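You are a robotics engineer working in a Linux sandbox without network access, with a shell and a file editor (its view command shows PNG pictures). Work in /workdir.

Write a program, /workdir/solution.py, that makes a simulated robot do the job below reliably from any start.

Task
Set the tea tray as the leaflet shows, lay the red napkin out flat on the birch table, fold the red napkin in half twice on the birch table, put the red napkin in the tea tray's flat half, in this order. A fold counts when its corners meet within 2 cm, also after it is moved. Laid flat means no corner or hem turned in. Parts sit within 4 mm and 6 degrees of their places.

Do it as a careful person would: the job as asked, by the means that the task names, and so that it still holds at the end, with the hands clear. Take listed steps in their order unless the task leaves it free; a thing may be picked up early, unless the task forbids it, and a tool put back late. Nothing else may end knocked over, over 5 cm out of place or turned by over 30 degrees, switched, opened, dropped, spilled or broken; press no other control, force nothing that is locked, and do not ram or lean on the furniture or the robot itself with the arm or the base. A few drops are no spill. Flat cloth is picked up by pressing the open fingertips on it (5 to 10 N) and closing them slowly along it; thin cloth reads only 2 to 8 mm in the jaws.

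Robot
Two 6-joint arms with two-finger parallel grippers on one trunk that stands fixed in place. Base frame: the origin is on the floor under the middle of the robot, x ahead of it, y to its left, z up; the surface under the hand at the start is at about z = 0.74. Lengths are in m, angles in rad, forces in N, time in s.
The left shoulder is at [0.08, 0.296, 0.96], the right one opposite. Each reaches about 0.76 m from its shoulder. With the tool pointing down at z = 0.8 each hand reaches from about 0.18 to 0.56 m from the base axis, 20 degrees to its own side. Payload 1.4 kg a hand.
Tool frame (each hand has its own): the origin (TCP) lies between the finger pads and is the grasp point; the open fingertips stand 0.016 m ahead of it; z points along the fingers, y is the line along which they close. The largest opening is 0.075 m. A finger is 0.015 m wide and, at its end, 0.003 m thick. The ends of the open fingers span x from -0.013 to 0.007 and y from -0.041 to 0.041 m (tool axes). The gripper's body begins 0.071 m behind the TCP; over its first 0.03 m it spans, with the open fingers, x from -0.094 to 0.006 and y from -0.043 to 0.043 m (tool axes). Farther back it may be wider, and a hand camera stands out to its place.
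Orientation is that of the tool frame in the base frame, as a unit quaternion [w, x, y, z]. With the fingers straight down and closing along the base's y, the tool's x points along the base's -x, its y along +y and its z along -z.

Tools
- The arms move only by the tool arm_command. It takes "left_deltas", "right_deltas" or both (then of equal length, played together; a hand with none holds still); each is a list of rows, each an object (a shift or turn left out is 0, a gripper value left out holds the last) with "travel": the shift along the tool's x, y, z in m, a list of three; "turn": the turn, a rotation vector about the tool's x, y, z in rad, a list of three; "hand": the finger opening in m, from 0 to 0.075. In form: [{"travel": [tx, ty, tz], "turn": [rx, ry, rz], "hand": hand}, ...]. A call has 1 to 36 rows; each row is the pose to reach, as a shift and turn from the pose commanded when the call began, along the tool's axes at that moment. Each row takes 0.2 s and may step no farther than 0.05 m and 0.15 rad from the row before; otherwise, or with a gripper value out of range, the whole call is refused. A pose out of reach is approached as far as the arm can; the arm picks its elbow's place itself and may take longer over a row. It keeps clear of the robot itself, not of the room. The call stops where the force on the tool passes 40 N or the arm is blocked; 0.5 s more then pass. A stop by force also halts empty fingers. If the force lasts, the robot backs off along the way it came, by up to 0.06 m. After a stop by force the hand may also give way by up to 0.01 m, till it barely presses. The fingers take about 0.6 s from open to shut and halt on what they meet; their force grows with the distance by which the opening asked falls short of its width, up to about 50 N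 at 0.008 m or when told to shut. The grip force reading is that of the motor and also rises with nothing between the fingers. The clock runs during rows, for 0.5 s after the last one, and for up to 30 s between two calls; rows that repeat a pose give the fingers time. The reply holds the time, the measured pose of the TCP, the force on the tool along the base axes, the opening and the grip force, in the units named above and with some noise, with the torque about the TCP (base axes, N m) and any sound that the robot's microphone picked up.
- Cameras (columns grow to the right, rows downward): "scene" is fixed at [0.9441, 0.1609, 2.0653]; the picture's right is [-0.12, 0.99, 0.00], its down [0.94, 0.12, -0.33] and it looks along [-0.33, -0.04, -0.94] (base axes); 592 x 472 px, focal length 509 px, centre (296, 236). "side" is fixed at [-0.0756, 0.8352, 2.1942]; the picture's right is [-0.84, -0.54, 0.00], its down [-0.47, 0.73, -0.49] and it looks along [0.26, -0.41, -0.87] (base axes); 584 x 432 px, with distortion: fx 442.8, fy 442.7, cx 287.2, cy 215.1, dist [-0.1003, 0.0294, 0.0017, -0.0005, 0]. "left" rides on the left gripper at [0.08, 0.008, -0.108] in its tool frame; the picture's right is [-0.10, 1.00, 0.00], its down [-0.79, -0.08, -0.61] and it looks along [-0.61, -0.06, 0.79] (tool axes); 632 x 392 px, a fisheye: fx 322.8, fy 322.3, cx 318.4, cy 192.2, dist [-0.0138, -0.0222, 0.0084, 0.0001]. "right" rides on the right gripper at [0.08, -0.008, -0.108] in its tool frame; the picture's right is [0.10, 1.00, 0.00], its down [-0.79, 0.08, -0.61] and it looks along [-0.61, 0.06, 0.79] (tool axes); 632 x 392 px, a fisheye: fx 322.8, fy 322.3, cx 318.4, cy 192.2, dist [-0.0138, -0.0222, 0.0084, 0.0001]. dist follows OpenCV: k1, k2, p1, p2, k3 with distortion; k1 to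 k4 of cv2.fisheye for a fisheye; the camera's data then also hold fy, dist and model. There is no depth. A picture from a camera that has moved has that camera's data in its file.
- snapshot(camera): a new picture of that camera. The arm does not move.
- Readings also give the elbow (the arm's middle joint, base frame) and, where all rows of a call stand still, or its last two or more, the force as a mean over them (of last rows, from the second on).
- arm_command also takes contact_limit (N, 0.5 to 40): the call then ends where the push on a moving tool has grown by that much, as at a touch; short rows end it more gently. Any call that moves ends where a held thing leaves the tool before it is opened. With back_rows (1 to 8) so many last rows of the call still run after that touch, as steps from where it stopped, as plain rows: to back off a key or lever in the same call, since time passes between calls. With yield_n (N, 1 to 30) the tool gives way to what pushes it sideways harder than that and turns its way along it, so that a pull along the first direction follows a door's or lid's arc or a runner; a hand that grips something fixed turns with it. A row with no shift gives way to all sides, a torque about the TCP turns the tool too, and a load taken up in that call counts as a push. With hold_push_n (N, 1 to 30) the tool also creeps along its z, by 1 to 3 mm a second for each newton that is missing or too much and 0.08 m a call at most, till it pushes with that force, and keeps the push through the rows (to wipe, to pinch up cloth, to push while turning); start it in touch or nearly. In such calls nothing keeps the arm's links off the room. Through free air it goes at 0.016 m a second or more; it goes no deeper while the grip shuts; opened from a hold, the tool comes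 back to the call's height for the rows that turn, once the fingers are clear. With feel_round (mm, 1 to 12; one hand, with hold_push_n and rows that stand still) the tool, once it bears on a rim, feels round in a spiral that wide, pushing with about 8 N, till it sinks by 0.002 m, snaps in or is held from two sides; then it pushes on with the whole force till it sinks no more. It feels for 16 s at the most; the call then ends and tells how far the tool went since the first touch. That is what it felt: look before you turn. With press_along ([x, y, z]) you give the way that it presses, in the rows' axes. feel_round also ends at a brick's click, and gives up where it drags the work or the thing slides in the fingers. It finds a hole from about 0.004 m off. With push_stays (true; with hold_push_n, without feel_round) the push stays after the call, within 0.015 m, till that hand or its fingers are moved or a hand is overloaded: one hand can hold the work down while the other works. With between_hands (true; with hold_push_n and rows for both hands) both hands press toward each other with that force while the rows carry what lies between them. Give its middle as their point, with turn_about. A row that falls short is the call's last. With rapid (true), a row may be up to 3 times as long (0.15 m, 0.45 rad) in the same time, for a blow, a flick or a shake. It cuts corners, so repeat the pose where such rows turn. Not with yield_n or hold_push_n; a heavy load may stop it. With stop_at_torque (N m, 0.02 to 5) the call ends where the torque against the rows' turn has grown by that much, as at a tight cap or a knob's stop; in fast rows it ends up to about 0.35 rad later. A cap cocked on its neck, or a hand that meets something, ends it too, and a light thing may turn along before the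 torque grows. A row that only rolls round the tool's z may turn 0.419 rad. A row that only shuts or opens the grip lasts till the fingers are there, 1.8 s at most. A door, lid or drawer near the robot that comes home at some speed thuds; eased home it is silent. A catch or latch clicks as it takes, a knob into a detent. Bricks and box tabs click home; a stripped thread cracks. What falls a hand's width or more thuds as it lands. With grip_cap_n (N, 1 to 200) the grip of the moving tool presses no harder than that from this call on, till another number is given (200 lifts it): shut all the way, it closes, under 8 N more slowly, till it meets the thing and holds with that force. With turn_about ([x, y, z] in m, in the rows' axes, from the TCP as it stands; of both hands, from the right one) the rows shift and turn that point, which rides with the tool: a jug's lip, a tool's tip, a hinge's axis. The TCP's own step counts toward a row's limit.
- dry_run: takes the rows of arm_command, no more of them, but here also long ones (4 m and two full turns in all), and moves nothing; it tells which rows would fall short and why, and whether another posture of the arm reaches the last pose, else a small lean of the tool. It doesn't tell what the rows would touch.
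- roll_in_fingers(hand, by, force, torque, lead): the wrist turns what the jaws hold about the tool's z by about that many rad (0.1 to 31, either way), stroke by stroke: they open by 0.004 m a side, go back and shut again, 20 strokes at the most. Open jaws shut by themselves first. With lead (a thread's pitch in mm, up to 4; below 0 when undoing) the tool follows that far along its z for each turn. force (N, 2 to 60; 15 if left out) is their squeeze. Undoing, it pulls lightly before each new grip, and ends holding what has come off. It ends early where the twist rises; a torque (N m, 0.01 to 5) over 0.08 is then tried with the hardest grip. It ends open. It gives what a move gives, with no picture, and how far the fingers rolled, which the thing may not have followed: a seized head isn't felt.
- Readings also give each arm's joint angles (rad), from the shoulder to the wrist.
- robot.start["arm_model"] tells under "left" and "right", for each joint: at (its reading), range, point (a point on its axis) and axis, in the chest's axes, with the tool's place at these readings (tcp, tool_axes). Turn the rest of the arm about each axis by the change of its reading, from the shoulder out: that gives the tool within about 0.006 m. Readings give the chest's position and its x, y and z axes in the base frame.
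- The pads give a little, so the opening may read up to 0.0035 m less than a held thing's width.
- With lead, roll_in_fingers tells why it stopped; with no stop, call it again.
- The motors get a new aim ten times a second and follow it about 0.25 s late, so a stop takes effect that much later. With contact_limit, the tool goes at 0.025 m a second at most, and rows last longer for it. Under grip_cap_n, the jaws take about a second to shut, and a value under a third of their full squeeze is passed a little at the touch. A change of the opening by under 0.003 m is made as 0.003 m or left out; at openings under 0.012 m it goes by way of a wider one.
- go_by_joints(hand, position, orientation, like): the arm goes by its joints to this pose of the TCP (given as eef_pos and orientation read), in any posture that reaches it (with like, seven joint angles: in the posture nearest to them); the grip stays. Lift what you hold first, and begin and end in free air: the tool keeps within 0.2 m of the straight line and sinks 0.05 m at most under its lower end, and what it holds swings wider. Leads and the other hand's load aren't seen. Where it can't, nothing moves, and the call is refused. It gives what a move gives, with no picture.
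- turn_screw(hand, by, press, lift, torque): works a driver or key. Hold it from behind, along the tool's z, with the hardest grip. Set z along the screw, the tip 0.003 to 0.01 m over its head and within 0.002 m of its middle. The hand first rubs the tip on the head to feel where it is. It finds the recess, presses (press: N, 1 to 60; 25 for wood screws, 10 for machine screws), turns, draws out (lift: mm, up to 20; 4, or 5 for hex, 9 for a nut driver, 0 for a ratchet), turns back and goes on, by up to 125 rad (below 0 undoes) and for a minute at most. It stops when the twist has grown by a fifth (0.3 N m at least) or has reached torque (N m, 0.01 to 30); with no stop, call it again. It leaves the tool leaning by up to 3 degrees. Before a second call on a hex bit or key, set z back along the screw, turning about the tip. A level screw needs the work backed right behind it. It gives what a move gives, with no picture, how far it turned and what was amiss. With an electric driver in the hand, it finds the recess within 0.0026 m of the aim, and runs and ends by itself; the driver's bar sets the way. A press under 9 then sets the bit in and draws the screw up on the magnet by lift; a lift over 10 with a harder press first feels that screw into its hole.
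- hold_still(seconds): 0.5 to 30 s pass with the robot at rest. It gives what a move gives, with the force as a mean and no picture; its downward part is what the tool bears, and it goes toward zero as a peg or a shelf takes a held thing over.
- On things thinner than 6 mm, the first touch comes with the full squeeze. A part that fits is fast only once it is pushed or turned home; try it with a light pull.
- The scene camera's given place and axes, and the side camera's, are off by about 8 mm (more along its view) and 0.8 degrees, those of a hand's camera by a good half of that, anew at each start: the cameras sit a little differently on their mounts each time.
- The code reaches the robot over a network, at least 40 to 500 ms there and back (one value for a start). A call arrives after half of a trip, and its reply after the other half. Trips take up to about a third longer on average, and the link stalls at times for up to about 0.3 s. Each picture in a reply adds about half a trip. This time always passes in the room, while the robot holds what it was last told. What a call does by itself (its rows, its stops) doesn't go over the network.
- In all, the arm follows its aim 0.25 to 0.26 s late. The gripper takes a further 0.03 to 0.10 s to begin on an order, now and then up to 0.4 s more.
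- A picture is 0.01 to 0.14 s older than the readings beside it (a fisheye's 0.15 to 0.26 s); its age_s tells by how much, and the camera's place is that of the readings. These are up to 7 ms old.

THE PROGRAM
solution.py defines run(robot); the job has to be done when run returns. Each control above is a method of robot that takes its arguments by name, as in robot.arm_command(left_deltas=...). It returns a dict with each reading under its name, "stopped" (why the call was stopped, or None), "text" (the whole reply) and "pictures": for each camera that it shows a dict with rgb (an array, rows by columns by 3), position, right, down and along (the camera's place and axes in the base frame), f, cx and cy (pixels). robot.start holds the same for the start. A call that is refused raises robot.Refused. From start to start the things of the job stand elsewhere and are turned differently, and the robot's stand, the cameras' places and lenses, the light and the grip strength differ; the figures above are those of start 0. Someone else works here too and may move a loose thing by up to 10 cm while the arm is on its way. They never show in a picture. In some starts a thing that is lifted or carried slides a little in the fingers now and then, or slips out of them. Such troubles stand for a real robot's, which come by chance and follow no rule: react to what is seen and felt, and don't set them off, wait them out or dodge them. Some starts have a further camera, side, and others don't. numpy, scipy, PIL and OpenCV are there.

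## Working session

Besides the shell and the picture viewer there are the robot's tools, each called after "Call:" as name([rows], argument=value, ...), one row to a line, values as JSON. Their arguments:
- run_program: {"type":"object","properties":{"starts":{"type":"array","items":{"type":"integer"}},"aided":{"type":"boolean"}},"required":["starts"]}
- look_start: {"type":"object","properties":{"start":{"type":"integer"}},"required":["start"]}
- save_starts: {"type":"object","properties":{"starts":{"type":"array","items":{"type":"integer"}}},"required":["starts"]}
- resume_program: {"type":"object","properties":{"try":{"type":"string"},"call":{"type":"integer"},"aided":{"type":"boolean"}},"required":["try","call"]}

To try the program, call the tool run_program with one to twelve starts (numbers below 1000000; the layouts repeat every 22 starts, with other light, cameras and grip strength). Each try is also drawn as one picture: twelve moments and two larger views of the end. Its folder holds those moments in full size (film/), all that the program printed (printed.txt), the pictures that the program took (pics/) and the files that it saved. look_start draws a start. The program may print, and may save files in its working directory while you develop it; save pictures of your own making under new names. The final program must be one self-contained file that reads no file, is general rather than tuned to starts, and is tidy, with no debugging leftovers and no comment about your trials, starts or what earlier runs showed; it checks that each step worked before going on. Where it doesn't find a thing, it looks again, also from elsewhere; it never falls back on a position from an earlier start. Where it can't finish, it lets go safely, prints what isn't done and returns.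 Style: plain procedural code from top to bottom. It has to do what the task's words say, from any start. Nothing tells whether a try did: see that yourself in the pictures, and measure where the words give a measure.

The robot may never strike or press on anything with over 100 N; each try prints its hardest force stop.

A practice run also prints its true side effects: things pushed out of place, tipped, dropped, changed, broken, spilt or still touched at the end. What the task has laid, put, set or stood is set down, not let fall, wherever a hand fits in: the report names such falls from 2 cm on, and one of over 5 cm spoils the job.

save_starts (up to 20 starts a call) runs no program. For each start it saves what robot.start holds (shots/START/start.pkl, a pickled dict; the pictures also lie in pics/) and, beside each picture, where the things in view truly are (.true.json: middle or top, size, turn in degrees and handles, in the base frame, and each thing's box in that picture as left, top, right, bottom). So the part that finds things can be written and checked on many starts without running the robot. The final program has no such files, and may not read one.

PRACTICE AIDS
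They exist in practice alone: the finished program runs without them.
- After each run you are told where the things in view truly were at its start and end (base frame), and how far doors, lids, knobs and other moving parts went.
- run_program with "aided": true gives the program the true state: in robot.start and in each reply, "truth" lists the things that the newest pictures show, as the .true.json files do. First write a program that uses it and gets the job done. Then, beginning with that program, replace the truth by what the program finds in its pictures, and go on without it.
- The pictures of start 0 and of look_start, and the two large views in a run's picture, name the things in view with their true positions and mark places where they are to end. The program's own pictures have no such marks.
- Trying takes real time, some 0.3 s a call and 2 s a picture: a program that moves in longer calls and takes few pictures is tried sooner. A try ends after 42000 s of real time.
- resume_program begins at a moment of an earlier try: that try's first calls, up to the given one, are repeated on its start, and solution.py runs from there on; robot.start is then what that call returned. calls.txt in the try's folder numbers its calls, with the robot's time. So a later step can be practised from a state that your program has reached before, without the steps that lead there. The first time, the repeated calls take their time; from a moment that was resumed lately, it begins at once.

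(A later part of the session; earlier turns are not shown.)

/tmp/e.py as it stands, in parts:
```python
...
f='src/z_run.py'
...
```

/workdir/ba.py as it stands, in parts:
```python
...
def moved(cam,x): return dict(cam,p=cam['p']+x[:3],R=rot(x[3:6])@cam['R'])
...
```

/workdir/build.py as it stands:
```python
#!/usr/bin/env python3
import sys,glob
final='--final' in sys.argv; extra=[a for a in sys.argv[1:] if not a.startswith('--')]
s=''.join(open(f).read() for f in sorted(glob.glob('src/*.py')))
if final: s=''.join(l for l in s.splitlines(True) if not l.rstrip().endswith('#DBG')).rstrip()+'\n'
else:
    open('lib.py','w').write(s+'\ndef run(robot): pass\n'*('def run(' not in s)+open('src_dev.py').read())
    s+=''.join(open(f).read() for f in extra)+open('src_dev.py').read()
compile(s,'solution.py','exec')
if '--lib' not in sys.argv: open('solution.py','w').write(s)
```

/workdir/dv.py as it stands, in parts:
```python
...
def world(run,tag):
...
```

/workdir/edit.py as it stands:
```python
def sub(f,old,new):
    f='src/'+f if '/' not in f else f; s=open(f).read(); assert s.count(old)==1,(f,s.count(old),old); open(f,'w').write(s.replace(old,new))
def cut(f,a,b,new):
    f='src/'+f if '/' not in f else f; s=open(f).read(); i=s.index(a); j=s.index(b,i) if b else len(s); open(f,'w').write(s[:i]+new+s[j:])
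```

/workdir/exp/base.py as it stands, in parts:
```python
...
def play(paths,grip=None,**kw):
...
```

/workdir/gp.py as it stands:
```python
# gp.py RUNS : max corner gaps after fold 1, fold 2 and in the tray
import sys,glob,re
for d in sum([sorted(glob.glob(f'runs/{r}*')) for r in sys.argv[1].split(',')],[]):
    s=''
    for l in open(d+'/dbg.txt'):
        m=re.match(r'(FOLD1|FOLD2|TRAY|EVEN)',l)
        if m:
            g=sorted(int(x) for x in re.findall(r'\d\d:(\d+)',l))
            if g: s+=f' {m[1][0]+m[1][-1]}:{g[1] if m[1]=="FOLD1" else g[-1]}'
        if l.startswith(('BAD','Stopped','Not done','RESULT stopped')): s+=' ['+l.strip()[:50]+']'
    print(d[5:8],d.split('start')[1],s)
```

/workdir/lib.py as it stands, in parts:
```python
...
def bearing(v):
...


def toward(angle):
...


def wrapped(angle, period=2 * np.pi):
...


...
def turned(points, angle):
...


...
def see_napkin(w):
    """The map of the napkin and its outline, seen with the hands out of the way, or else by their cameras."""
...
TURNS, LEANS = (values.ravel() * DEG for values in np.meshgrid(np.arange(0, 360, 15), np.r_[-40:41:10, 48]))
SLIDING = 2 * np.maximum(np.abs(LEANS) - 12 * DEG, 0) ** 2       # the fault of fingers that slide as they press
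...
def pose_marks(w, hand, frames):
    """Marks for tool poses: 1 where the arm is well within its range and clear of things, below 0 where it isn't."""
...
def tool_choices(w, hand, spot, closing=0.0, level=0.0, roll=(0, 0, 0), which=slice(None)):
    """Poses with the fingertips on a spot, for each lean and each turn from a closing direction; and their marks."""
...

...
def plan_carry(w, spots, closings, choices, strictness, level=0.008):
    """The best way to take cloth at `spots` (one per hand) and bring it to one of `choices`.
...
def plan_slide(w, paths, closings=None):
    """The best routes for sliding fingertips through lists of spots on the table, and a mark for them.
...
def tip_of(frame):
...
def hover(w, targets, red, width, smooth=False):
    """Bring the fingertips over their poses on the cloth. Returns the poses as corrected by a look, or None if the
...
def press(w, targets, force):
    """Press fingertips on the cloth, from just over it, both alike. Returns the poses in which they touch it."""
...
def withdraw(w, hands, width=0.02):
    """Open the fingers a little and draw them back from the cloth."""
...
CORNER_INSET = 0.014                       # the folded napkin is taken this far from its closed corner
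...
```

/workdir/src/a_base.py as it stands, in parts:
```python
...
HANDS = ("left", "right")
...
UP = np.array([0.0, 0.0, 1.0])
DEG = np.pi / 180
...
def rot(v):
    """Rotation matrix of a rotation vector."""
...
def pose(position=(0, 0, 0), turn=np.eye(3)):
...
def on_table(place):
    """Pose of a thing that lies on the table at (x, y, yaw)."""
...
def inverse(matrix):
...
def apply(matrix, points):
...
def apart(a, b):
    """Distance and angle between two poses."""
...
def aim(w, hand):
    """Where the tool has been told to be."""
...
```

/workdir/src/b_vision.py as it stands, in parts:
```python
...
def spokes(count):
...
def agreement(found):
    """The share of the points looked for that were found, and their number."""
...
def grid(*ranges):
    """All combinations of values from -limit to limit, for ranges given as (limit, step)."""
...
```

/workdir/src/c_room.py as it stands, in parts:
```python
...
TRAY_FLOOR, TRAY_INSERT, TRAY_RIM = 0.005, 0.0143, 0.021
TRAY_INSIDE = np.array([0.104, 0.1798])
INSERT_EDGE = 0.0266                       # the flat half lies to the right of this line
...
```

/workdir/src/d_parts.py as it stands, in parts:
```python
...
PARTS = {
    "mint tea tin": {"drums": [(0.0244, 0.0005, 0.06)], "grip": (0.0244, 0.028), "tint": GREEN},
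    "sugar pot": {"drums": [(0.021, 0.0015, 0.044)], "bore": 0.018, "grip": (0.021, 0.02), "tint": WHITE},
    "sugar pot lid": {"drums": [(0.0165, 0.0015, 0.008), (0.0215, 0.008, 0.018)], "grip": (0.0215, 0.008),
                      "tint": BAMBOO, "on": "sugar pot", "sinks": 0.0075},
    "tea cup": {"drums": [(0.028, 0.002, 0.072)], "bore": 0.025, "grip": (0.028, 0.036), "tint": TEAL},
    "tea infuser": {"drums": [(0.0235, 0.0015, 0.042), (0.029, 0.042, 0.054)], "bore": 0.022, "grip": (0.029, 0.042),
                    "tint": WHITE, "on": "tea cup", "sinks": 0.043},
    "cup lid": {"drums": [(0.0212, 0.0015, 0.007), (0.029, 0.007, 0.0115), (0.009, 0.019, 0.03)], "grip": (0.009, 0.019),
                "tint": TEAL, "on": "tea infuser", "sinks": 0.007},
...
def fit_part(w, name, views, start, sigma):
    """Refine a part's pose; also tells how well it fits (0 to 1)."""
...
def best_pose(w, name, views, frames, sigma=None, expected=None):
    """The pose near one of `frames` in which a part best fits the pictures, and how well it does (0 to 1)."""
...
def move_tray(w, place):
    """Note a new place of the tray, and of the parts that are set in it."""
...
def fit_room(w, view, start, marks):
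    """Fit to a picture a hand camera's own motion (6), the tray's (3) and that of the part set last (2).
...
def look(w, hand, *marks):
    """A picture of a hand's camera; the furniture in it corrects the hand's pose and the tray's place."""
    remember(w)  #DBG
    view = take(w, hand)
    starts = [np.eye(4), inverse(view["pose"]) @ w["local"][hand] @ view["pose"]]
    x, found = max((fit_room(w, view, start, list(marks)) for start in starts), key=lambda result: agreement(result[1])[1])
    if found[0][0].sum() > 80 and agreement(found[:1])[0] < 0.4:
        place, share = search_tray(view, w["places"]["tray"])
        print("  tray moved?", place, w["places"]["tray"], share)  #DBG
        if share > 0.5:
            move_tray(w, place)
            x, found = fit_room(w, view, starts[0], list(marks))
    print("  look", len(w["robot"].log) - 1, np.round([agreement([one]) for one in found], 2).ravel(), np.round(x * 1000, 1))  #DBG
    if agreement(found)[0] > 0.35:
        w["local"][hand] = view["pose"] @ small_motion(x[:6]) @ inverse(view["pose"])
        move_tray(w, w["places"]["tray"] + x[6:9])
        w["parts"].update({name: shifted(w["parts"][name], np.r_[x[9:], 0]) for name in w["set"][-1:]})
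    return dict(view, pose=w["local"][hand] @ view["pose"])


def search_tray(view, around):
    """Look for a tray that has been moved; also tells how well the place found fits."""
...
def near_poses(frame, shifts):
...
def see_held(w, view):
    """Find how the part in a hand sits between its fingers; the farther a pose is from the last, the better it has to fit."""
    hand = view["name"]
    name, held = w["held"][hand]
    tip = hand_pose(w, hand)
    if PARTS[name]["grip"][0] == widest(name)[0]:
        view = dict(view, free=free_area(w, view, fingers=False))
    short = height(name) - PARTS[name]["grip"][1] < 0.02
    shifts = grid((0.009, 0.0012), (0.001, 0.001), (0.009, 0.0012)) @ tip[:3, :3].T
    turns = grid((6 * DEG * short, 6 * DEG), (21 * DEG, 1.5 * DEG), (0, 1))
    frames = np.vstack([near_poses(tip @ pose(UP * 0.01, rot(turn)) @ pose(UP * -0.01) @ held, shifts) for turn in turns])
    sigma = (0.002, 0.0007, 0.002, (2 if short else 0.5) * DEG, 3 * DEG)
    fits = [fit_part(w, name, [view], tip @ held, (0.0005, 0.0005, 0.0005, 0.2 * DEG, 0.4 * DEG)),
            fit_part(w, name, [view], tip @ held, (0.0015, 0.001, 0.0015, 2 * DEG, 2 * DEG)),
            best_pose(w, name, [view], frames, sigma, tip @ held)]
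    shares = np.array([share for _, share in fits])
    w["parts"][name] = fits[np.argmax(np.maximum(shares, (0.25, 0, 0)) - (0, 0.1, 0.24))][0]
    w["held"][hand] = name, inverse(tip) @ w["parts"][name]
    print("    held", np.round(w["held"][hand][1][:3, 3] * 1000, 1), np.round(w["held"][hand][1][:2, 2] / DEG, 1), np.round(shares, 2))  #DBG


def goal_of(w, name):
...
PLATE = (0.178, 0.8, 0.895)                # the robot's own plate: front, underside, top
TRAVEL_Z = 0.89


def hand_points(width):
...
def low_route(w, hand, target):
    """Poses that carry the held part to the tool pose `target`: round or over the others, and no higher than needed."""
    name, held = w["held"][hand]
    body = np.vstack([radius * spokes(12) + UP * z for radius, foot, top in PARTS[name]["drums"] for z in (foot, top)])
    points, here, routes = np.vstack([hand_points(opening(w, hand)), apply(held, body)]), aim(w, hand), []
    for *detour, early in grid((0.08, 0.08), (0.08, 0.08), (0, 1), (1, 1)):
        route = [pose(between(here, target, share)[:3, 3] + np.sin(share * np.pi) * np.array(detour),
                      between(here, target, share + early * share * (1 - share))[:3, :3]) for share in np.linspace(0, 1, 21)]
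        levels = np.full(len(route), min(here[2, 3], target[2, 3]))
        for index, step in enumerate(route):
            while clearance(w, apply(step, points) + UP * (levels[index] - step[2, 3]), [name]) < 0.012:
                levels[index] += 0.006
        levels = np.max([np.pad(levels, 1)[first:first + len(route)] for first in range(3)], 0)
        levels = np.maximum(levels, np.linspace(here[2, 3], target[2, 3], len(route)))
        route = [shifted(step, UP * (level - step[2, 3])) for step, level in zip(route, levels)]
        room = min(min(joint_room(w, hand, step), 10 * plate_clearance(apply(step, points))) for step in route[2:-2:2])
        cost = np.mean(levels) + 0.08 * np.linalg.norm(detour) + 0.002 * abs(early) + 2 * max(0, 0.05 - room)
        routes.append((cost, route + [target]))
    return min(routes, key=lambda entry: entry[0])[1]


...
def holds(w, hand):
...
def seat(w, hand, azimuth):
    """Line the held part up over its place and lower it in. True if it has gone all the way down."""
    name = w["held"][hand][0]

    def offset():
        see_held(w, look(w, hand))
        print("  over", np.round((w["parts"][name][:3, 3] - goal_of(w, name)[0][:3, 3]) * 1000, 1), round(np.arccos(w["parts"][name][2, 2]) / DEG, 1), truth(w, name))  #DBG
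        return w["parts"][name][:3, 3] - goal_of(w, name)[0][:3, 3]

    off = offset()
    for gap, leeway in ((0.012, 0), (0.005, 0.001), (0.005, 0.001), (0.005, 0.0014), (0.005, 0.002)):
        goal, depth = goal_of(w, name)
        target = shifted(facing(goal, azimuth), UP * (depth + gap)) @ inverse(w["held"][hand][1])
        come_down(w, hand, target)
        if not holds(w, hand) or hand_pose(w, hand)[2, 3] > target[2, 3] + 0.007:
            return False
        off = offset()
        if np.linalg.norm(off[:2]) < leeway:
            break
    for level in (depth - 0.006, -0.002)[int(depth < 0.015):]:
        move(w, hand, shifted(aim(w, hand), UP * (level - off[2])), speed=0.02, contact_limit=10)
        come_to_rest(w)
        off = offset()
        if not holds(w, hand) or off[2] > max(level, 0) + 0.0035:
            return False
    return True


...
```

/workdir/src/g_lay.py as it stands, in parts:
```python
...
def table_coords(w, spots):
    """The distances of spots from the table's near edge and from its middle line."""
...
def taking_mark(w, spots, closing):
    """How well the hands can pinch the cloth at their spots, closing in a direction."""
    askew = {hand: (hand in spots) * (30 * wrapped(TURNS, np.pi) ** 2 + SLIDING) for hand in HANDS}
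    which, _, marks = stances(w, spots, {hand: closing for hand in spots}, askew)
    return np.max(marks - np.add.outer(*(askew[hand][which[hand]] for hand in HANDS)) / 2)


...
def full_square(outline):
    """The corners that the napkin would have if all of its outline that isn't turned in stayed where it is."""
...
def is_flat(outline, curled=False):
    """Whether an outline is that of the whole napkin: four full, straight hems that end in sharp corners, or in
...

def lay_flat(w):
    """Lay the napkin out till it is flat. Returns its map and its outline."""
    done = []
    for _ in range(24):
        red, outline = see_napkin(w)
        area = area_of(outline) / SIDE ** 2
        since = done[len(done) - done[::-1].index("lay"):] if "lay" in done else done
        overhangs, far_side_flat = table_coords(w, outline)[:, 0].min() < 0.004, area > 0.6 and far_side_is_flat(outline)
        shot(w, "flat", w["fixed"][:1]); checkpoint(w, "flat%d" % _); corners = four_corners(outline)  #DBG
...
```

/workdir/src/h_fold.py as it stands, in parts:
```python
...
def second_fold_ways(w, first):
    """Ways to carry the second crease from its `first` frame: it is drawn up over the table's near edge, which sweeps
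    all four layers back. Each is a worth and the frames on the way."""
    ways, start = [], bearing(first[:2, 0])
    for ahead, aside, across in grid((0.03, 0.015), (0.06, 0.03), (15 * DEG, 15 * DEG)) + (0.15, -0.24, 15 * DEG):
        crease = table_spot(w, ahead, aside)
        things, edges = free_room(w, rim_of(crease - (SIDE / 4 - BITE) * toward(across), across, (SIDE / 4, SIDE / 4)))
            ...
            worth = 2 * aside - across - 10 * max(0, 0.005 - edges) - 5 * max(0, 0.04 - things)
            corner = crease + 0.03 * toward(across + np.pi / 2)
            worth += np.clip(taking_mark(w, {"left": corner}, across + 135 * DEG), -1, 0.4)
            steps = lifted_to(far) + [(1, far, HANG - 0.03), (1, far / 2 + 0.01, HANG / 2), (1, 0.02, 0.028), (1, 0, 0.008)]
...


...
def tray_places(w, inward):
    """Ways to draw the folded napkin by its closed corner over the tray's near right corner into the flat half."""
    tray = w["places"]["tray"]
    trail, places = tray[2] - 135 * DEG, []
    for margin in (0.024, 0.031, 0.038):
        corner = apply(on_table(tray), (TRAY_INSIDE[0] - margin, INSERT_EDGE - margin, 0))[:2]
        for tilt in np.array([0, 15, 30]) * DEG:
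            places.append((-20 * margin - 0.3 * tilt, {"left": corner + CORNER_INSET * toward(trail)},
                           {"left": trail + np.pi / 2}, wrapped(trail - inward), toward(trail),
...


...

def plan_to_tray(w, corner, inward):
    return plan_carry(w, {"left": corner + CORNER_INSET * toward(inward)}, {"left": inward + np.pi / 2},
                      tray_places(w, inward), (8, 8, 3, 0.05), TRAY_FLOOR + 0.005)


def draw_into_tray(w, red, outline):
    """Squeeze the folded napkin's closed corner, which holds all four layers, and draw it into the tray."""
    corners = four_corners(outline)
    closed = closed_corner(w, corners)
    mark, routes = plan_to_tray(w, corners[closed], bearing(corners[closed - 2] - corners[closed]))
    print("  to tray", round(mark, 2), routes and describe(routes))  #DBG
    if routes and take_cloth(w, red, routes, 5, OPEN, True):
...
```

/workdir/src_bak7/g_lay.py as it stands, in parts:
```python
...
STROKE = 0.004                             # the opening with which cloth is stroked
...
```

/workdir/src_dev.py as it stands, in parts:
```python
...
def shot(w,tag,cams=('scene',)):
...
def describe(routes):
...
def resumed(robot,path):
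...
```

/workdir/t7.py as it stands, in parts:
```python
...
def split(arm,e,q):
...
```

View /workdir/runs/116_start341/film.png

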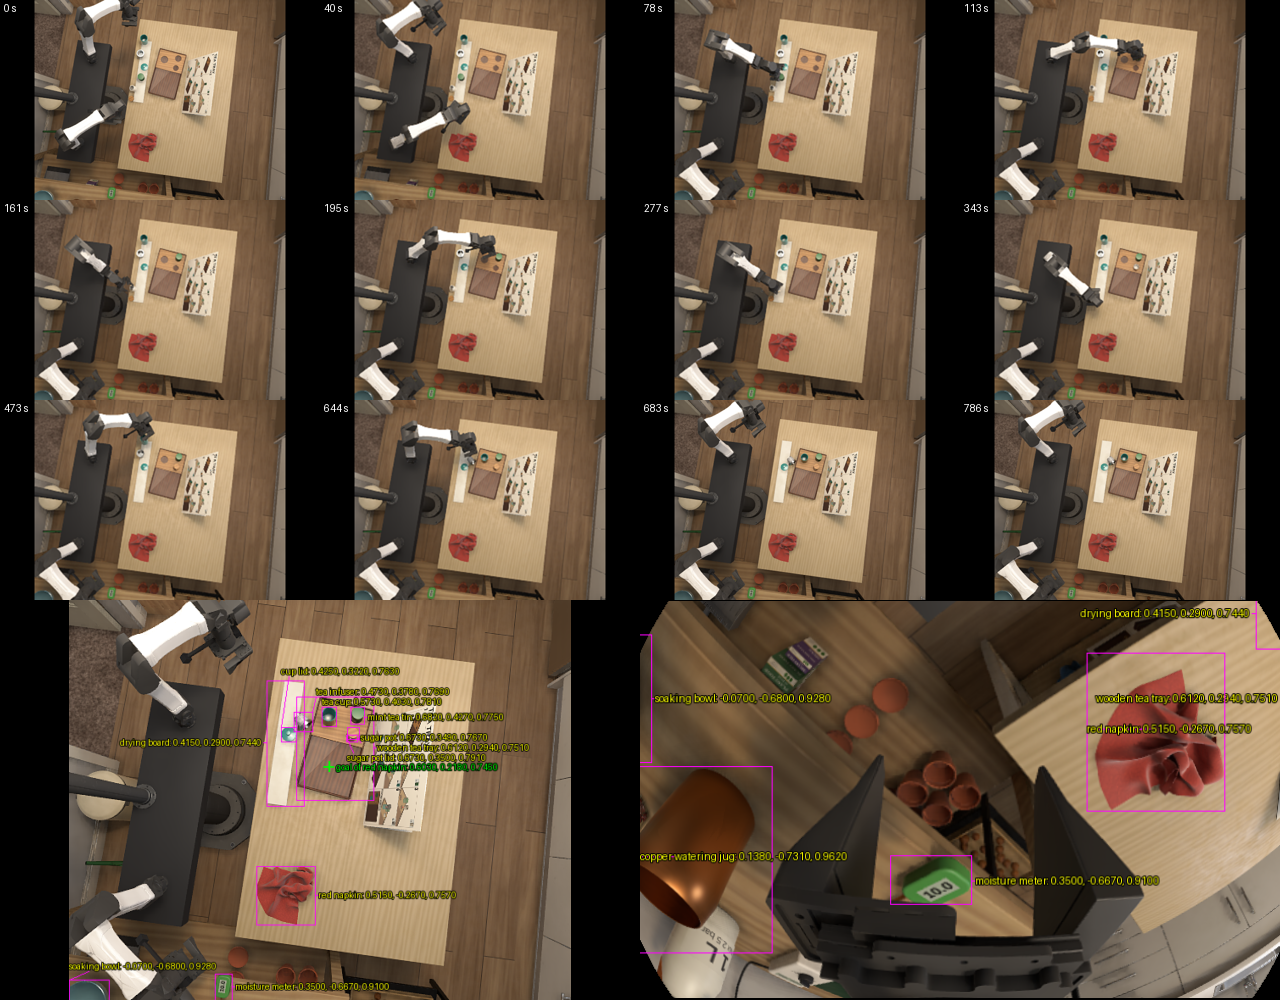

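```bash
cd /workdir && cat t100.py; grep -n "to tray\|FOLD2\|fold \|TRAY" runs/116_start337/dbg.txt | cut -c1-200; grep -h "to tray" runs/11[3-6]_*/dbg.txt | cut -c1-80 | sort -k3 -n | awk '{printf "%s | ",$0}' | sed 's/  to tray//g' | cut -c1-2500
```

```text
from t33 import *
from multiprocessing import Pool
w,T=ready(int(sys.argv[1]))
def f(a): return chain(w,*a)
with Pool(2) as p:
    for o in p.imap(f,eval(sys.argv[2])): print(o,flush=True)
360:  fold 0 None
375:  fold 0 None
381:  fold 1.48 {'l': [(-75, 30), (-150, 35)], 'r': [(-255, 10), (30, 36)]}
399:  fold -1.31 {'l': [(-56, 48), (-90, 49)], 'r': [(-236, 30), (90, 16)]}
417:FOLD2 10:10 20:11 21:7 30:11 31:6 32:3 [161. 154. 150. 159.] 4 0.252
425:  to tray -inf None
427:TRAY 10:10 20:11 21:7 30:11 31:6 32:3 [160. 154. 150. 159.] 4 0.252
429:  to tray -inf None
431:TRAY 10:10 20:11 21:7 30:11 31:6 32:3 [161. 154. 150. 159.] 4 0.252
433:  to tray -inf None
435:TRAY 10:10 20:11 21:7 30:11 31:6 32:3 [160. 154. 150. 159.] 4 0.252
437:  to tray -inf None
439:TRAY 10:10 20:11 21:7 30:11 31:6 32:3 [161. 154. 150. 159.] 4 0.253
 -0.12 {'l': [(32, 30), (14, 39)]} |  -0.11 {'l': [(29, 20), (14, 39)]} |  -inf None |  -inf None |  -inf None |  -inf None |  0.0 {'l': [(45, 30), (45, 42)]} |  0.01 {'l': [(68, 20), (61, 31)]} |  0.08 {'l': [(29, 20), (30, 40)]} |  0.08 {'l': [(29, 20), (31, 40)]} |  0.1 {'l': [(-118, 20), (-120, 21)]} |  0.14 {'l': [(43, 30), (43, 42)]} |  0.22 {'l': [(-137, 10), (-118, 31)]} |  0.29 {'l': [(37, 10), (46, 42)]} |  0.29 {'l': [(38, 10), (46, 42)]} |  0.29 {'l': [(39, 10), (43, 42)]} |  0.29 {'l': [(41, 10), (44, 42)]} |  0.29 {'l': [(48, 10), (48, 42)]} |  0.29 {'l': [(52, 10), (45, 42)]} |  0.3 {'l': [(46, 10), (43, 38)]} |  0.31 {'l': [(-139, 10), (-122, 30)]} |  0.33 {'l': [(-132, 10), (-121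, 30)]} |  0.33 {'l': [(-138, 0), (-121, 30)]} |  0.33 {'l': [(-141, 10), (-120, 30)]} |  0.33 {'l': [(-142, 10), (-119, 16)]} |  0.33 {'l': [(-144, 10), (-122, 30)]} |  0.36 {'l': [(40, 10), (45, 33)]} |  0.36 {'l': [(41, 10), (45, 33)]} | 
```

```bash
cd /workdir && ./build.py --lib && cat t33.py | head -50; cat > t112.py <<'E'
from dv import *
w=world('116_start337','fold2_737'); print(w['places'],w['trail'],w['errors']['left'][:6])
tray=w['places']['tray']; trail=tray[2]-135*DEG
for m in (.024,.038,.046):
    corner=apply(on_table(tray),(TRAY_INSIDE[0]-m,INSERT_EDGE-m,0))[:2]; spot=corner+CORNER_INSET*toward(trail)
    fr,mk=tool_choices(w,'left',spot,trail+np.pi/2,.01)
    print(m,spot,np.linalg.norm(spot-w['arms']['left']['base'][:2]),[(int(TURNS[i]/DEG),int(LEANS[i]/DEG),round(mk[i],2)) for i in np.argsort(-mk)[:6]])
c=np.array([.471,-.129]); a=bearing(-turned(w['trail'],np.pi/4)); corner=c+.11*toward(a); print(a/DEG,corner)
fr,mk=tool_choices(w,'left',corner-.014*toward(a),a+np.pi/2); print([(int(TURNS[i]/DEG),int(LEANS[i]/DEG),round(mk[i],2)) for i in np.argsort(-mk)[:16]])
E
python3 t112.py
```

```text
from t32 import *
import time,lib
def uv(w,p): return tuple(int(x) for x in np.round(table_coords(w,p[:2])*100))
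def mids(mid,ang,hv): return mid+turned(np.array([(1,0),(0,1),(-1,0),(0,-1)])*hv,ang)
def D(R): return R and str(describe(R)).replace(' ','').replace("'",'')
def chain(w,u,v,ang):
    m,R=plan_first_fold(w,mids(table_spot(w,u,v),ang*DEG,(SIDE/2,SIDE/2))); out=f'  {u} {v} {ang}: f1 {m:.2f} {D(R)}'
    if not R: return out
    e=np.array([tip_of(R[h][-1])[:2] for h in HANDS]); c=bearing(e[0]-e[1])-np.pi/2; C=e.mean(0)-BITE*toward(c)
    m,R=plan_second_fold(w,{'left':C+.011*toward(c),'right':C+(SIDE/2-RIDGE_INSET)*toward(c)})
    out+=f' a{round(c/DEG)} C{uv(w,C)} f2 {m:.2f} {D(R)}'
    if not R: return out
    e=np.array([tip_of(R[h][-1])[:2] for h in HANDS]); c=bearing(e[0]-e[1])-np.pi/2; K=e[0]+BITE*toward(c)+.011*toward(c+np.pi/2); inw=c-135*DEG
    m,R=plan_to_tray(w,K,inw)
    return out+f' K{uv(w,K)} tray {m:.2f} {D(R)}'
if __name__=='__main__':
  for s in map(int,sys.argv[1].split(',')):
    w,T=ready(s); print(s,w['places']['table'][:2])
    for a in eval(sys.argv[2]): t=time.time(); print(chain(w,*a),round(time.time()-t),flush=True)
{'table': array([0.7802, 0.0783, 0.0095]), 'board': array([0.4626, 0.2457, 0.0096]), 'tray': array([ 0.6642,  0.2817, -0.1028])} [-1.  0.] [ 0.0005  0.023  -0.0095  0.0376  0.0132 -0.0016]
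0.024 [0.7332 0.2673] 0.6740638649987959 [(345, 48, np.float64(-0.32)), (330, 48, np.float64(-0.32)), (315, 48, np.float64(-0.32)), (300, 48, np.float64(-0.32)), (315, 40, np.float64(-0.96)), (330, 40, np.float64(-1.14))]
0.038 [0.7178 0.2548] 0.6594579309264782 [(315, 40, np.float64(-0.01)), (330, 40, np.float64(-0.23)), (300, 48, np.float64(-0.32)), (345, 48, np.float64(-0.32)), (315, 48, np.float64(-0.32)), (285, 48, np.float64(-0.32))]
0.046 [0.709  0.2477] 0.6512348723652067 [(315, 40, np.float64(0.51)), (330, 40, np.float64(0.27)), (300, 40, np.float64(0.21)), (345, 48, np.float64(-0.32)), (300, 48, np.float64(-0.32)), (330, 48, np.float64(-0.32))]
44.9999999999906 [ 0.5488 -0.0512]
[(105, 29, np.float64(0.92)), (90, 29, np.float64(0.92)), (105, 40, np.float64(0.85)), (90, 40, np.float64(0.85)), (135, 40, np.float64(0.85)), (119, 40, np.float64(0.85)), (75, 40, np.float64(0.85)), (59, 40, np.float64(0.85)), (135, 48, np.float64(0.6)), (150, 48, np.float64(0.6)), (119, 48, np.float64(0.6)), (75, 29, np.float64(0.59)), (119, 29, np.float64(0.58)), (105, 48, np.float64(0.41)), (45, 48, np.float64(0.41)), (45, 40, np.float64(0.31))]
```

```bash
cd /workdir && python3 - <<'E'
from edit import *
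sub('h_fold.py',"""    for margin in (0.024, 0.031, 0.038):
        corner = apply(on_table(tray), (TRAY_INSIDE[0] - margin, INSERT_EDGE - margin, 0))[:2]
        for tilt in np.array([0, 15, 30]) * DEG:
""","""    for margin in (0.024, 0.031, 0.038, 0.044, 0.05, 0.056):
        corner = apply(on_table(tray), (TRAY_INSIDE[0] - margin, INSERT_EDGE - min(margin, 0.038), 0))[:2]
        for tilt in np.array([0, 15, 23, 30, 36]) * DEG:
""")
E
./build.py --lib; cat > t112.py <<'E'
from dv import *
import time
w=world('116_start337','fold2_737')
tray=w['places']['tray']
for a in (30,45,60):
  c=np.array([.471,-.129]); a*=DEG; corner=c+.11*toward(a); t=time.time()
  m,R=plan_to_tray(w,corner,a+np.pi); print(m,R and describe(R),time.time()-t)
  if R: print(apply(inverse(on_table(tray)),tip_of(R['left'][-1])),pose_marks(w,'left',np.array(R['left'])), [round(np.arccos(-f[2,2])/DEG) for f in R['left']])
E
python3 t112.py
```

```text
-inf None 0.006622791290283203
-inf None 0.0039789676666259766
-0.9969219616925651 {'l': [(75, 30), (55, 46)]} 0.049799203872680664
[ 0.0711 -0.0019  0.0143] [0.1018 1.     1.     1.     1.     1.     1.     0.3743] [30, 32, 11, 46, 46, 46, 46, 46]
```

```bash
cd /workdir && grep -n "taking_mark" src/*.py && python3 - <<'E'
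from edit import *
sub('g_lay.py',"(30 * wrapped(TURNS, np.pi) ** 2 + SLIDING) for hand in HANDS}","(8 * wrapped(TURNS, np.pi) ** 2 + SLIDING) for hand in HANDS}")
sub('g_lay.py',"return np.max(marks - np.add.outer(","return np.max(np.where(marks > 0, marks, -np.inf) - np.add.outer(")
sub('h_fold.py',"""            corner = crease + 0.03 * toward(across + np.pi / 2)
            worth += np.clip(taking_mark(w, {"left": corner}, across + 135 * DEG), -1, 0.4)""","""            corner = crease + turned((0.01, 0.055), across)
            worth += np.clip(taking_mark(w, {"left": corner}, across + 135 * DEG), -1.5, 0.4)""")
cut('h_fold.py',"def plan_to_tray(","def draw_into_tray(",'''def plan_to_tray(w, corner, inward):
    """The best way to draw the napkin into the tray by a corner, taken askew only if need be: a mark and the route."""
    for strictness in (8, 2, 0.5):
        mark, routes = plan_carry(w, {"left": corner + CORNER_INSET * toward(inward)}, {"left": inward + np.pi / 2},
                                  tray_places(w, inward), (strictness, 0, 0.4 * strictness, 0.05), TRAY_FLOOR + 0.005)
        if routes:
            break
    return mark, routes


''')
E
./build.py --lib; python3 t112.py; cat t32.py; python3 t100.py 7 "[(.167,-.265,0),(.167,-.265,8),(.167,-.265,16),(.18,-.28,0)]"; python3 t100.py 0 "[(.167,-.265,0),(.18,-.28,0)]";  python3 t100.py 4 "[(.167,-.265,0),(.18,-.28,0)]"
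```

```text
src/g_lay.py:38:def taking_mark(w, spots, closing):
src/h_fold.py:81:            worth += np.clip(taking_mark(w, {"left": corner}, across + 135 * DEG), -1, 0.4)
-0.44780280335053 {'l': [(-15, 40), (23, 42)]} 0.12418484687805176
[ 0.0603 -0.0172  0.0138] [1.    1.    1.    1.    1.    1.    1.    0.958] [40, 40, 41, 42, 42, 42, 42, 42]
-0.44780280335053 {'l': [(0, 40), (23, 42)]} 0.135162353515625
[ 0.0603 -0.0172  0.0138] [1.    1.    1.    1.    1.    1.    1.    0.958] [40, 40, 41, 42, 42, 42, 42, 42]
-0.9969219616925651 {'l': [(75, 30), (55, 46)]} 0.04611086845397949
[ 0.0711 -0.0019  0.0143] [0.1018 1.     1.     1.     1.     1.     1.     0.3743] [30, 32, 11, 46, 46, 46, 46, 46]
from t23 import *
def ready(s):
    w,T=true_world(s); w['parts']={}
    for n in PARTS: w['parts'][n]=goal_of(w,n)[0]
    for h,sd in (('left',1),('right',-1)): w['commanded'][h]=pose((0.22, sd * 0.46, 1.0), tool(sd * 45 * DEG, 0))
    return w,T
def options(w,h,spot,closing):
    F=np.array([fingertips(spot,closing+np.pi/2+k,l) for k in (0,np.pi) for l in np.arange(-40,50,5)*DEG]); m=pose_marks(w,h,F)
    return [(f,x,l) for f,x,l in zip(F,m,np.tile(np.arange(-40,50,5),2)) if x>.3]
if __name__=='__main__':
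  for s in range(22):
    w,T=true_world(s); print(s,np.round(w['places']['table'][:2],2),end='; ')
  print()
  for s in map(int,sys.argv[1:]):
    w,T=ready(s); tb=w['places']['table']; print('layout',s,tb)
    for u in (.10,.14,.18):
      row=[]
      for phi in range(-90,90,15):   # long axis direction
        mid=tb[:2]+(-.4+u,-.28); n=toward(phi*DEG+np.pi/2); best=(-1,0,0)
        for k in (1,-1):
            A,B=options(w,'left',mid+k*.062*n,phi*DEG),options(w,'right',mid-k*.062*n,phi*DEG)
            for a in A:
                for b in B:
                    d=arms_apart(w,{'left':a[0],'right':b[0]})
                    if d>best[0]: best=(d,a[2],b[2])
        row.append(f'{phi}:{best[0]*1000:.0f}' if best[0]>-1 else f'{phi}:-')
      print(' u',u,' '.join(row))
  0.167 -0.265 0: f1 0.00 None
  0.167 -0.265 8: f1 1.45 {l:[(-82,30),(-150,35)],r:[(-262,0),(30,35)]} a-60 C(8, -12) f2 -0.27 {l:[(-60,44),(-75,45)],r:[(-240,35),(-255,20)]} K(13, -12) tray -0.47 {l:[(78,20),(56,42)]}
  0.167 -0.265 16: f1 1.45 {l:[(-74,30),(-150,35)],r:[(-254,0),(30,35)]} a-60 C(8, -12) f2 -0.27 {l:[(-60,44),(-75,45)],r:[(-240,35),(-255,20)]} K(13, -12) tray -0.47 {l:[(78,20),(56,42)]}
  0.18 -0.28 0: f1 0.00 None
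  0.167 -0.265 0: f1 2.50 {l:[(-90,10),(-150,36)],r:[(90,20),(30,40)]} a-60 C(18, -28) f2 0.30 {l:[(-60,44),(-90,45)],r:[(-60,35),(-90,20)]} K(17, -16) tray 0.30 {l:[(33,10),(49,37)]}
  0.18 -0.28 0: f1 2.50 {l:[(-90,10),(-150,36)],r:[(90,20),(30,40)]} a-60 C(18, -28) f2 0.30 {l:[(-60,44),(-90,45)],r:[(-60,35),(-90,20)]} K(17, -16) tray 0.30 {l:[(33,10),(49,37)]}
  0.167 -0.265 0: f1 2.95 {l:[(82,0),(15,40)],r:[(90,20),(15,40)]} a-75 C(17, -8) f2 0.26 {l:[(-75,44),(-90,45)],r:[(-75,35),(-90,20)]} K(16, -16) tray 0.20 {l:[(-147,20),(-118,31)]}
  0.18 -0.28 0: f1 2.83 {l:[(82,10),(15,40)],r:[(90,20),(15,40)]} a-75 C(17, -8) f2 0.26 {l:[(-75,44),(-90,45)],r:[(-75,35),(-90,20)]} K(16, -16) tray 0.20 {l:[(-147,20),(-118,31)]}
```

```bash
cd /workdir && python3 - <<'E'
from edit import *
f='d_parts.py'
sub(f,'"grip": (0.029, 0.042)','"grip": (0.029, 0.035)')
sub(f,'"grip": (0.009, 0.019)','"grip": (0.009, 0.015)')
cut(f,"""        place, share = search_tray(view, w["places"]["tray"])
        print("  tray moved?""","""    print("  look", len""","""        moved = dict(w, places=dict(w["places"]), parts=dict(w["parts"]))
        move_tray(moved, search_tray(view, w["places"]["tray"])[0])
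        other = fit_room(moved, view, starts[0], list(marks))
        print("  tray moved?", moved["places"]["tray"], w["places"]["tray"], agreement(other[1][:1]))  #DBG
        if agreement(other[1][:1])[0] > 0.5 and agreement(other[1][:1])[1] > 60:
            move_tray(w, moved["places"]["tray"])
            x, found = other
""")
cut(f,"""    shifts = grid((0.009, 0.0012), (0.001, 0.001), (0.009, 0.0012)) @ tip""","""    w["held"][hand] = name, inverse(tip) @ w["parts"][name]""","""    shifts = grid((0.009, 0.0012), (0.001, 0.001), (0.009, 0.0012)) @ tip[:3, :3].T
    turns = grid((6 * DEG * short, 6 * DEG), (21 * DEG, 1.5 * DEG), (0, 1))
    sigma = (0.002, 0.0007, 0.002, (2 if short else 0.5) * DEG, 3 * DEG)
    fits = [fit_part(w, name, [view], tip @ held, (0.0005, 0.0005, 0.0005, 0.2 * DEG, 0.4 * DEG)),
            fit_part(w, name, [view], tip @ held, (0.0015, 0.001, 0.0015, 2 * DEG, 2 * DEG))]
    for slid in (held, held @ pose(-0.018 * UP)):
        frames = np.vstack([near_poses(tip @ pose(UP * 0.01, rot(turn)) @ pose(UP * -0.01) @ slid, shifts) for turn in turns])
        fits.append(best_pose(w, name, [view], frames, sigma, tip @ held))
        if fits[0][1] > 0.5:
            break
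    shares = np.array([share for _, share in fits])
    w["parts"][name] = fits[np.argmax(np.r_[max(shares[0], 0.25), shares[1] - 0.1, shares[2:] - 0.24])][0]
""")
sub(f,"""    body = np.vstack([radius * spokes(12) + UP * z for radius, foot, top in PARTS[name]["drums"] for z in (foot, top)])
""","""    body = np.vstack([radius * spokes(12) + UP * z for radius, foot, top in PARTS[name]["drums"] for z in (foot - SLIP, top)])
""")
sub(f,"TRAVEL_Z = 0.89\n","TRAVEL_Z = 0.89\nSLIP = 0.012                               # room under a carried part, should it slide in the fingers\n")
sub(f,"""        if not holds(w, hand) or off[2] > max(level, 0) + 0.0035:""","""        if not holds(w, hand) or off[2] > max(level, 0, depth - PARTS[name]["grip"][1]) + 0.0035:""")
sub(f,"True if it has gone all the way down.","True if it has gone as far down as the fingers let it.")
E
./build.py --lib; grep -h "    held" runs/116_*/dbg.txt | awk -F'[' '{print $4}' | awk '{print int($1*10)}' | sort -n | uniq -c | tr '\n' ';'; grep -n "FLAT\|lying" runs/116_start336/dbg.txt | cut -c1-150; grep "SHOT.* flat" runs/116_start336/dbg.txt | cut -c1-150
```

```text
      4 1;     24 2;     18 3;     38 4;    107 5;    174 6;    107 7;     33 8;225:FLAT [] 0.302 [150. 242. 199. 137.] [19.  8. 22.  3.] 38 far flat False
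231:FLAT ['spread'] 0.609 [267. 153. 258. 358.] [27. 23.  0. 33.] 23 far flat False
239:FLAT ['comb'] 0.819 [236. 271. 309. 329.] [ 6. 17. 16. 14.] 24 far flat False
256:  lying True 85
260:FLAT ['lay'] 0.778 [241. 308. 250. 303.] [1. 8. 3. 1.] 5 far flat True
266:FLAT ['dip'] 0.859 [304. 311. 264. 286.] [5. 9. 7. 0.] 24 far flat True
274:FLAT ['push'] 0.847 [313. 266. 304. 264.] [ 8. 10.  7.  3.] 7 far flat True
280:FLAT ['dip'] 0.783 [249. 306. 244. 307.] [9. 5. 6. 2.] 6 far flat True
288:FLAT ['draw'] 1.001 [308. 311. 309. 315.] [15.  3.  7.  5.] 10 far flat True
294:FLAT ['draw'] 0.994 [308. 308. 310. 313.] [13.  3.  5.  8.] 9 far flat True
302:FLAT ['push'] 0.859 [313. 269. 304. 267.] [5. 8. 5. 6.] 6 far flat True
308:FLAT ['dip'] 0.719 [309. 229. 307. 223.] [2. 8. 6. 6.] 6 far flat True
314:FLAT ['draw'] 0.999 [310. 321. 308. 302.] [ 6. 10.  7.  5.] 6 far flat True
320:FLAT ['draw'] 0.996 [310. 310. 310. 310.] [13.  3.  6.  6.] 9 far flat True
SHOT 322 flat t 543 open 0.32 top 55 sides [120, 139, 246, 161] diag [256, 149] z [14, 1, 26, 1] w [748, 750]
SHOT 339 flat t 580 open 0.62 top 48 sides [163, 236, 314, 235] diag [334, 319] z [7, 1, -14, 1] w [748, 750]
SHOT 358 flat t 623 open 0.83 top 36 sides [194, 253, 316, 312] diag [402, 339] z [1, 1, 1, 1] w [750, 748]
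SHOT 400 flat t 694 open 0.79 top 20 sides [308, 230, 292, 215] diag [379, 365] z [1, 6, -32, 0] w [750, 746]
SHOT 415 flat t 726 open 0.87 top 29 sides [310, 302, 270, 253] diag [425, 374] z [1, 6, 19, 1] w [750, 746]
SHOT 433 flat t 764 open 0.85 top 17 sides [306, 270, 281, 252] diag [399, 380] z [1, 6, -57, 0] w [746, 750]
SHOT 449 flat t 797 open 0.76 top 7 sides [309, 257, 299, 253] diag [407, 387] z [1, 7, -76, -66] w [746, 750]
SHOT 468 flat t 832 open 1.0 top 12 sides [310, 312, 297, 302] diag [444, 418] z [1, 7, 1, 12] w [746, 750]
SHOT 484 flat t 862 open 1.0 top 12 sides [311, 310, 296, 303] diag [445, 417] z [1, 7, 1, 12] w [746, 750]
SHOT 503 flat t 905 open 0.86 top 6 sides [306, 271, 300, 272] diag [415, 398] z [1, 6, -58, -46] w [746, 750]
SHOT 519 flat t 938 open 0.71 top 7 sides [310, 245, 301, 241] diag [401, 379] z [1, 7, -97, -88] w [746, 750]
SHOT 534 flat t 968 open 0.99 top 7 sides [309, 312, 298, 304] diag [443, 422] z [1, 7, 1, -3] w [746, 750]
SHOT 550 flat t 998 open 1.0 top 12 sides [310, 311, 299, 301] diag [444, 418] z [1, 7, 1, 12] w [746, 750]
```

```bash
cd /workdir && cat > t113.py <<'E'
# state of the napkin when first accepted as flat
import glob,re,sys
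for d in sorted(sum([glob.glob(f'runs/{r}_*') for r in sys.argv[1].split(',')],[])):
    last=None;n=0;out=[];seq=''
    for l in open(d+'/dbg.txt'):
        if l.startswith('SHOT') and ' flat ' in l: last=l;n+=1
        if l.startswith('FLAT'): m=re.search(r"\['(\w+)'",l); seq+={'spread':'s','comb':'c','lay':'L','dip':'d','push':'p','draw':'w','miss':'m'}.get(m.group(1),m.group(1)) if m else ''
        if l.startswith('  fold') and last:
            out.append(f"{seq} {last[last.index('diag'):last.index(' w [')] if 'diag' in last else ''}".replace(', ',',')); last=None;n=0;seq=''
    if last: out.append(f"{seq} NEVER {last[last.index('diag'):last.index(' w [')] if 'diag' in last else ''}".replace(', ',','))
    print(d[5:].replace('_start',':'),' | '.join(out[:int(sys.argv[2])]))
E
python3 t113.py 112,113,114,115,116 1
```

```text
112:242 scLdpdw diag [444,435] z [1,7,1,1]
112:243 scwwLcwpdwpdww diag [443,434] z [1,4,1,1]
112:244 scLdpd diag [440,434] z [1,7,1,1]
112:245 scLdpdw diag [444,431] z [1,6,1,1]
112:246 scLwLwLwLd diag [439,437] z [2,3,1,1]
112:248 scwLdpdw diag [440,433] z [1,5,1,13]
112:250 scLdpdpdww diag [440,436] z [1,4,1,1]
112:252 scwLdpdwpd diag [442,432] z [2,1,1,18]
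112:254 scLdpdw diag [443,432] z [1,2,1,1]
112:255 scLdpdwpdwwmcLdpdwpdwwm NEVER diag [437,422] z [1,8,1,23]
112:256 scLdpdww diag [444,437] z [1,7,1,1]
112:258 scLdpdww diag [443,438] z [1,1,1,1]
113:247 scLcLdpdw diag [442,438] z [1,5,1,1]
113:249 
113:251 scLdpdw diag [441,435] z [1,6,1,1]
113:253 scLdpdw diag [441,435] z [1,5,1,1]
113:257 scLcw diag [440,438] z [1,1,1,1]
113:259 scwLd diag [442,436] z [1,2,1,1]
113:260 scwLd diag [439,427] z [4,9,1,2]
113:261 scwwLdpdpdwwLdpdpdwLdpd NEVER diag [417,379] z [1,4,1,1]
113:262 scwmcpd diag [440,436] z [1,1,1,1]
113:263 scLdpdwwpdww diag [441,426] z [1,1,1,22]
113:264 scLdpdwwpdwLdpdww diag [444,431] z [1,8,1,4]
113:277 scLdpdw diag [441,430] z [2,8,1,8]
114:286 scwLd diag [441,431] z [1,8,1,1]
114:287 scwLww diag [439,432] z [1,6,1,1]
114:288 scLdLd diag [443,438] z [1,6,1,1]
114:289 scmc diag [438,432] z [1,6,1,1]
114:290 scLd diag [438,433] z [1,5,1,1]
114:291 scLdw diag [444,437] z [1,3,1,1]
114:292 scwLdw diag [441,430] z [1,5,1,1]
114:294 scLdw diag [437,438] z [1,4,1,1]
114:295 scLd diag [440,434] z [7,10,1,1]
114:296 scwLd diag [441,437] z [1,1,1,3]
114:298 scLd diag [438,439] z [1,3,1,1]
114:300 scmcLdw diag [435,436] z [10,4,1,1]
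115:308 scwLd diag [436,436] z [1,9,1,1]
115:309 scmscmscmscmscmscmscmsc NEVER diag [246,93] z [21,1,21,1]
115:310 scLd diag [444,435] z [1,7,1,1]
115:311 scmpdw diag [443,429] z [1,6,1,1]
115:312 scLdw diag [442,435] z [5,5,1,1]
115:314 scwLdpdw diag [440,432] z [1,4,1,1]
115:316 scLd diag [437,436] z [1,5,1,1]
115:318 scwLdw diag [438,432] z [1,1,1,1]
115:321 scLd diag [440,431] z [1,8,1,4]
115:322 scLdw diag [438,438] z [1,5,1,1]
115:323 scLd diag [438,439] z [1,1,1,1]
115:329 scpdw diag [444,437] z [1,1,1,1]
116:330 scmpd diag [441,436] z [1,9,1,1]
116:331 scwmcpdwpdww diag [443,435] z [1,3,1,2]
116:333 sc diag [436,429] z [1,6,1,1]
116:334 scLdw diag [444,430] z [3,8,1,1]
116:335 scLd diag [438,437] z [1,2,1,1]
116:336 scLdpdwwpdww diag [444,418] z [1,7,1,12]
116:337 scmcLdpdwpdw diag [437,432] z [1,3,1,1]
116:339 scLd diag [438,434] z [1,8,1,1]
116:340 scwLd diag [436,435] z [1,1,1,6]
116:341 
116:343 scLd diag [439,434] z [1,1,1,12]
116:345 
```

```bash
cd /workdir && python3 gp.py 114,115,116 | cut -c1-150; grep -n "FLAT" runs/112_start255/dbg.txt | tail -12 | cut -c1-110;  grep -n "FLAT" runs/113_start263/dbg.txt | tail -6 | cut -c1-110; grep -h "FLAT" runs/112_start252/dbg.txt | tail -1;  grep -h "FLAT" runs/112_start248/dbg.txt | tail -1;  grep -h "FLAT" runs/116_start343/dbg.txt | tail -1
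```

```text
114 286 
114 287  F1:13 F2:10 TY:20
114 288  F1:29
114 289  F1:10 F2:14 TY:14
114 290  F1:7
114 291  F1:11 F2:11 TY:8
114 292  F1:10 F2:30 TY:21
114 294  F1:20 F2:54
114 295  F1:11 F2:15 TY:17
114 296  F1:25 F2:91
114 298  F1:5 F2:7 TY:9
114 300  F1:8 F2:18 TY:12
115 308  F1:10 F2:312 F2:312 F2:312 F2:312 [BAD second fold] [RESULT stopped the napkin could not be laid flat]
115 309  [RESULT stopped the napkin could not be laid flat]
115 310  F1:12 F2:10 [RESULT stopped the napkin is nowhere to be seen on]
115 311  F1:26 F2:30 [RESULT stopped the napkin could not be laid flat]
115 312  F1:9 F2:44 [BAD second fold] F1:5 F2:315 F2:315 F2:315 F2:315 [BAD second fold] [RESULT stopped time is up]
115 314  F1:8 F2:7 F1:6 F2:11 TY:11
115 316  F1:7 F2:20 [RESULT stopped the napkin is nowhere to be seen on]
115 318  F1:12 F2:7 [RESULT stopped the napkin could not be laid flat]
115 321  F1:11 F2:32 [RESULT stopped the napkin could not be laid flat]
115 322  F1:8 F2:10 [RESULT stopped the napkin is nowhere to be seen on]
115 323  F1:7 F2:5 F1:4 F2:61 [BAD second fold] [RESULT stopped the napkin is nowhere to be seen on]
115 329  F1:7 F2:21 F1:4 F2:62 [BAD second fold] [RESULT stopped time is up]
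116 330  F1:16 F2:13 TY:14
116 331  F1:9 F2:5 TY:7
116 333  F1:17 F2:10 TY:12
116 334  F1:14 F2:14 TY:13
116 335  F1:7 F2:8 TY:8
116 336  F1:26 F2:34 TY:22
116 337  F1:25 F2:11 TY:11 TY:11 TY:11 TY:11 [Stopped: the napkin could not be brought into the ]
116 339  F1:46 [BAD first fold] F1:21 F2:16 TY:12
116 340  F1:6 F2:6 TY:8
116 341  [Stopped: the tea infuser could not be set in its p]
116 343  F1:9 F2:4 TY:14
116 345  [Stopped: the tea cup could not be set in its place]
111:FLAT ['miss'] 0.97 [316. 292. 305. 311.] [16.  4.  3.  6.] 11 far flat True
119:FLAT ['comb'] 0.758 [221. 304. 253. 319.] [ 7. 11.  7. 13.] 10 far flat True
138:FLAT ['lay'] 0.778 [247. 311. 243. 300.] [3. 7. 5. 5.] 16 far flat True
144:FLAT ['dip'] 0.918 [300. 317. 311. 275.] [ 5. 10.  7.  6.] 24 far flat True
152:FLAT ['push'] 0.859 [309. 261. 311. 273.] [12.  2.  6.  4.] 8 far flat True
158:FLAT ['dip'] 1.019 [306. 319. 309. 319.] [9. 5. 7. 6.] 6 far flat True
164:FLAT ['draw'] 0.992 [306. 312. 313. 306.] [ 5.  5.  7. 12.] 8 far flat True
172:FLAT ['push'] 0.841 [311. 261. 307. 262.] [4. 3. 6. 5.] 4 far flat True
178:FLAT ['dip'] 0.511 [313. 159. 306. 160.] [5. 4. 6. 4.] 4 far flat False
184:FLAT ['draw'] 0.896 [305. 281. 308. 282.] [2. 2. 6. 8.] 9 far flat True
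190:FLAT ['draw'] 0.996 [305. 312. 311. 313.] [11.  5.  6.  8.] 8 far flat True
206:FLAT ['miss'] 0.98 [316. 295. 307. 311.] [15.  5.  3.  5.] 10 far flat True
330:FLAT ['draw'] 1.003 [307. 310. 309. 315.] [3. 4. 9. 4.] 9 far flat True
336:FLAT ['draw'] 0.965 [305. 292. 307. 318.] [6. 3. 5. 7.] 7 far flat True
344:FLAT ['push'] 0.838 [318. 271. 305. 248.] [5. 3. 6. 3.] 5 far flat True
350:FLAT ['dip'] 0.636 [310. 201. 308. 196.] [4. 3. 7. 4.] 4 far flat True
356:FLAT ['draw'] 1.0 [305. 317. 309. 314.] [13.  5. 11.  3.] 12 far flat True
362:FLAT ['draw'] 0.998 [306. 313. 308. 313.] [6. 5. 9. 4.] 7 far flat True
FLAT ['dip'] 0.996 [307. 311. 310. 313.] [8. 1. 5. 9.] 8 far flat True
FLAT ['draw'] 1.007 [311. 310. 311. 314.] [5. 7. 5. 5.] 5 far flat True
FLAT ['dip'] 0.998 [305. 312. 311. 312.] [7. 5. 7. 4.] 5 far flat True
```

```bash
cd /workdir && python3 - <<'E'
from edit import *
f='g_lay.py'
sub(f,"def lay_flat(w):",'''def stroke_corner(w, red, outline):
    """Press shut fingertips on the cloth behind its bluntest corner: one holds it while the other strokes the corner down."""
    corners = full_square(outline)
    blunt = cdist(corners, outline).min(1).argmax()
    inward = bearing(corners[blunt - 2] - corners[blunt])
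    spots = corners[blunt] + np.outer((0.05, 0.022), toward(inward))
    mark, routes = max((plan_slide(w, {hand: spots}, [inward] * 2) for hand in HANDS), key=lambda plan: plan[0])
    print("  stroke", round(mark, 2), describe(routes), np.round(cdist(corners, outline).min(1) * 1000), table_coords(w, corners[blunt]))  #DBG
    (hand, (first, last)), = routes.items()
    targets = mark > -0.3 and hover(w, {hand: first}, red, STROKE, True)
    if targets:
        press(w, targets, 4)
        shares = np.linspace(0, 1, 11)[1:]
        shot(w, "stroke", [hand])  #DBG
        play(w, {hand: near_poses(aim(w, hand), np.outer(shares, (last - first)[:3, 3]))},
             {hand: STROKE + 2 * shares * apart(first, last)[0]})
        shot(w, "stroke", [hand])  #DBG
        withdraw(w, [hand])
        shot(w, "stroke", [hand])  #DBG


def lay_flat(w):''')
E
cat > exp/r1.py <<'E'

def run(robot):
    w=resumed(robot,'/workdir/runs/116_start336/w_flat8.pkl')
    for k in range(2):
        red,outline=see_napkin(w); shot(w,'flat',w['fixed'][:1])
        stroke_corner(w,red,outline)
    red,outline=see_napkin(w); shot(w,'flat',w['fixed'][:1]); print(is_flat(outline))
E
./build.py exp/r1.py; grep CHECKPOINT runs/116_start336/dbg.txt | sed -n 8,10p
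```

```text
CHECKPOINT flat7 call 468 t 831.6
CHECKPOINT flat8 call 484 t 861.5
CHECKPOINT flat9 call 503 t 905.0
```

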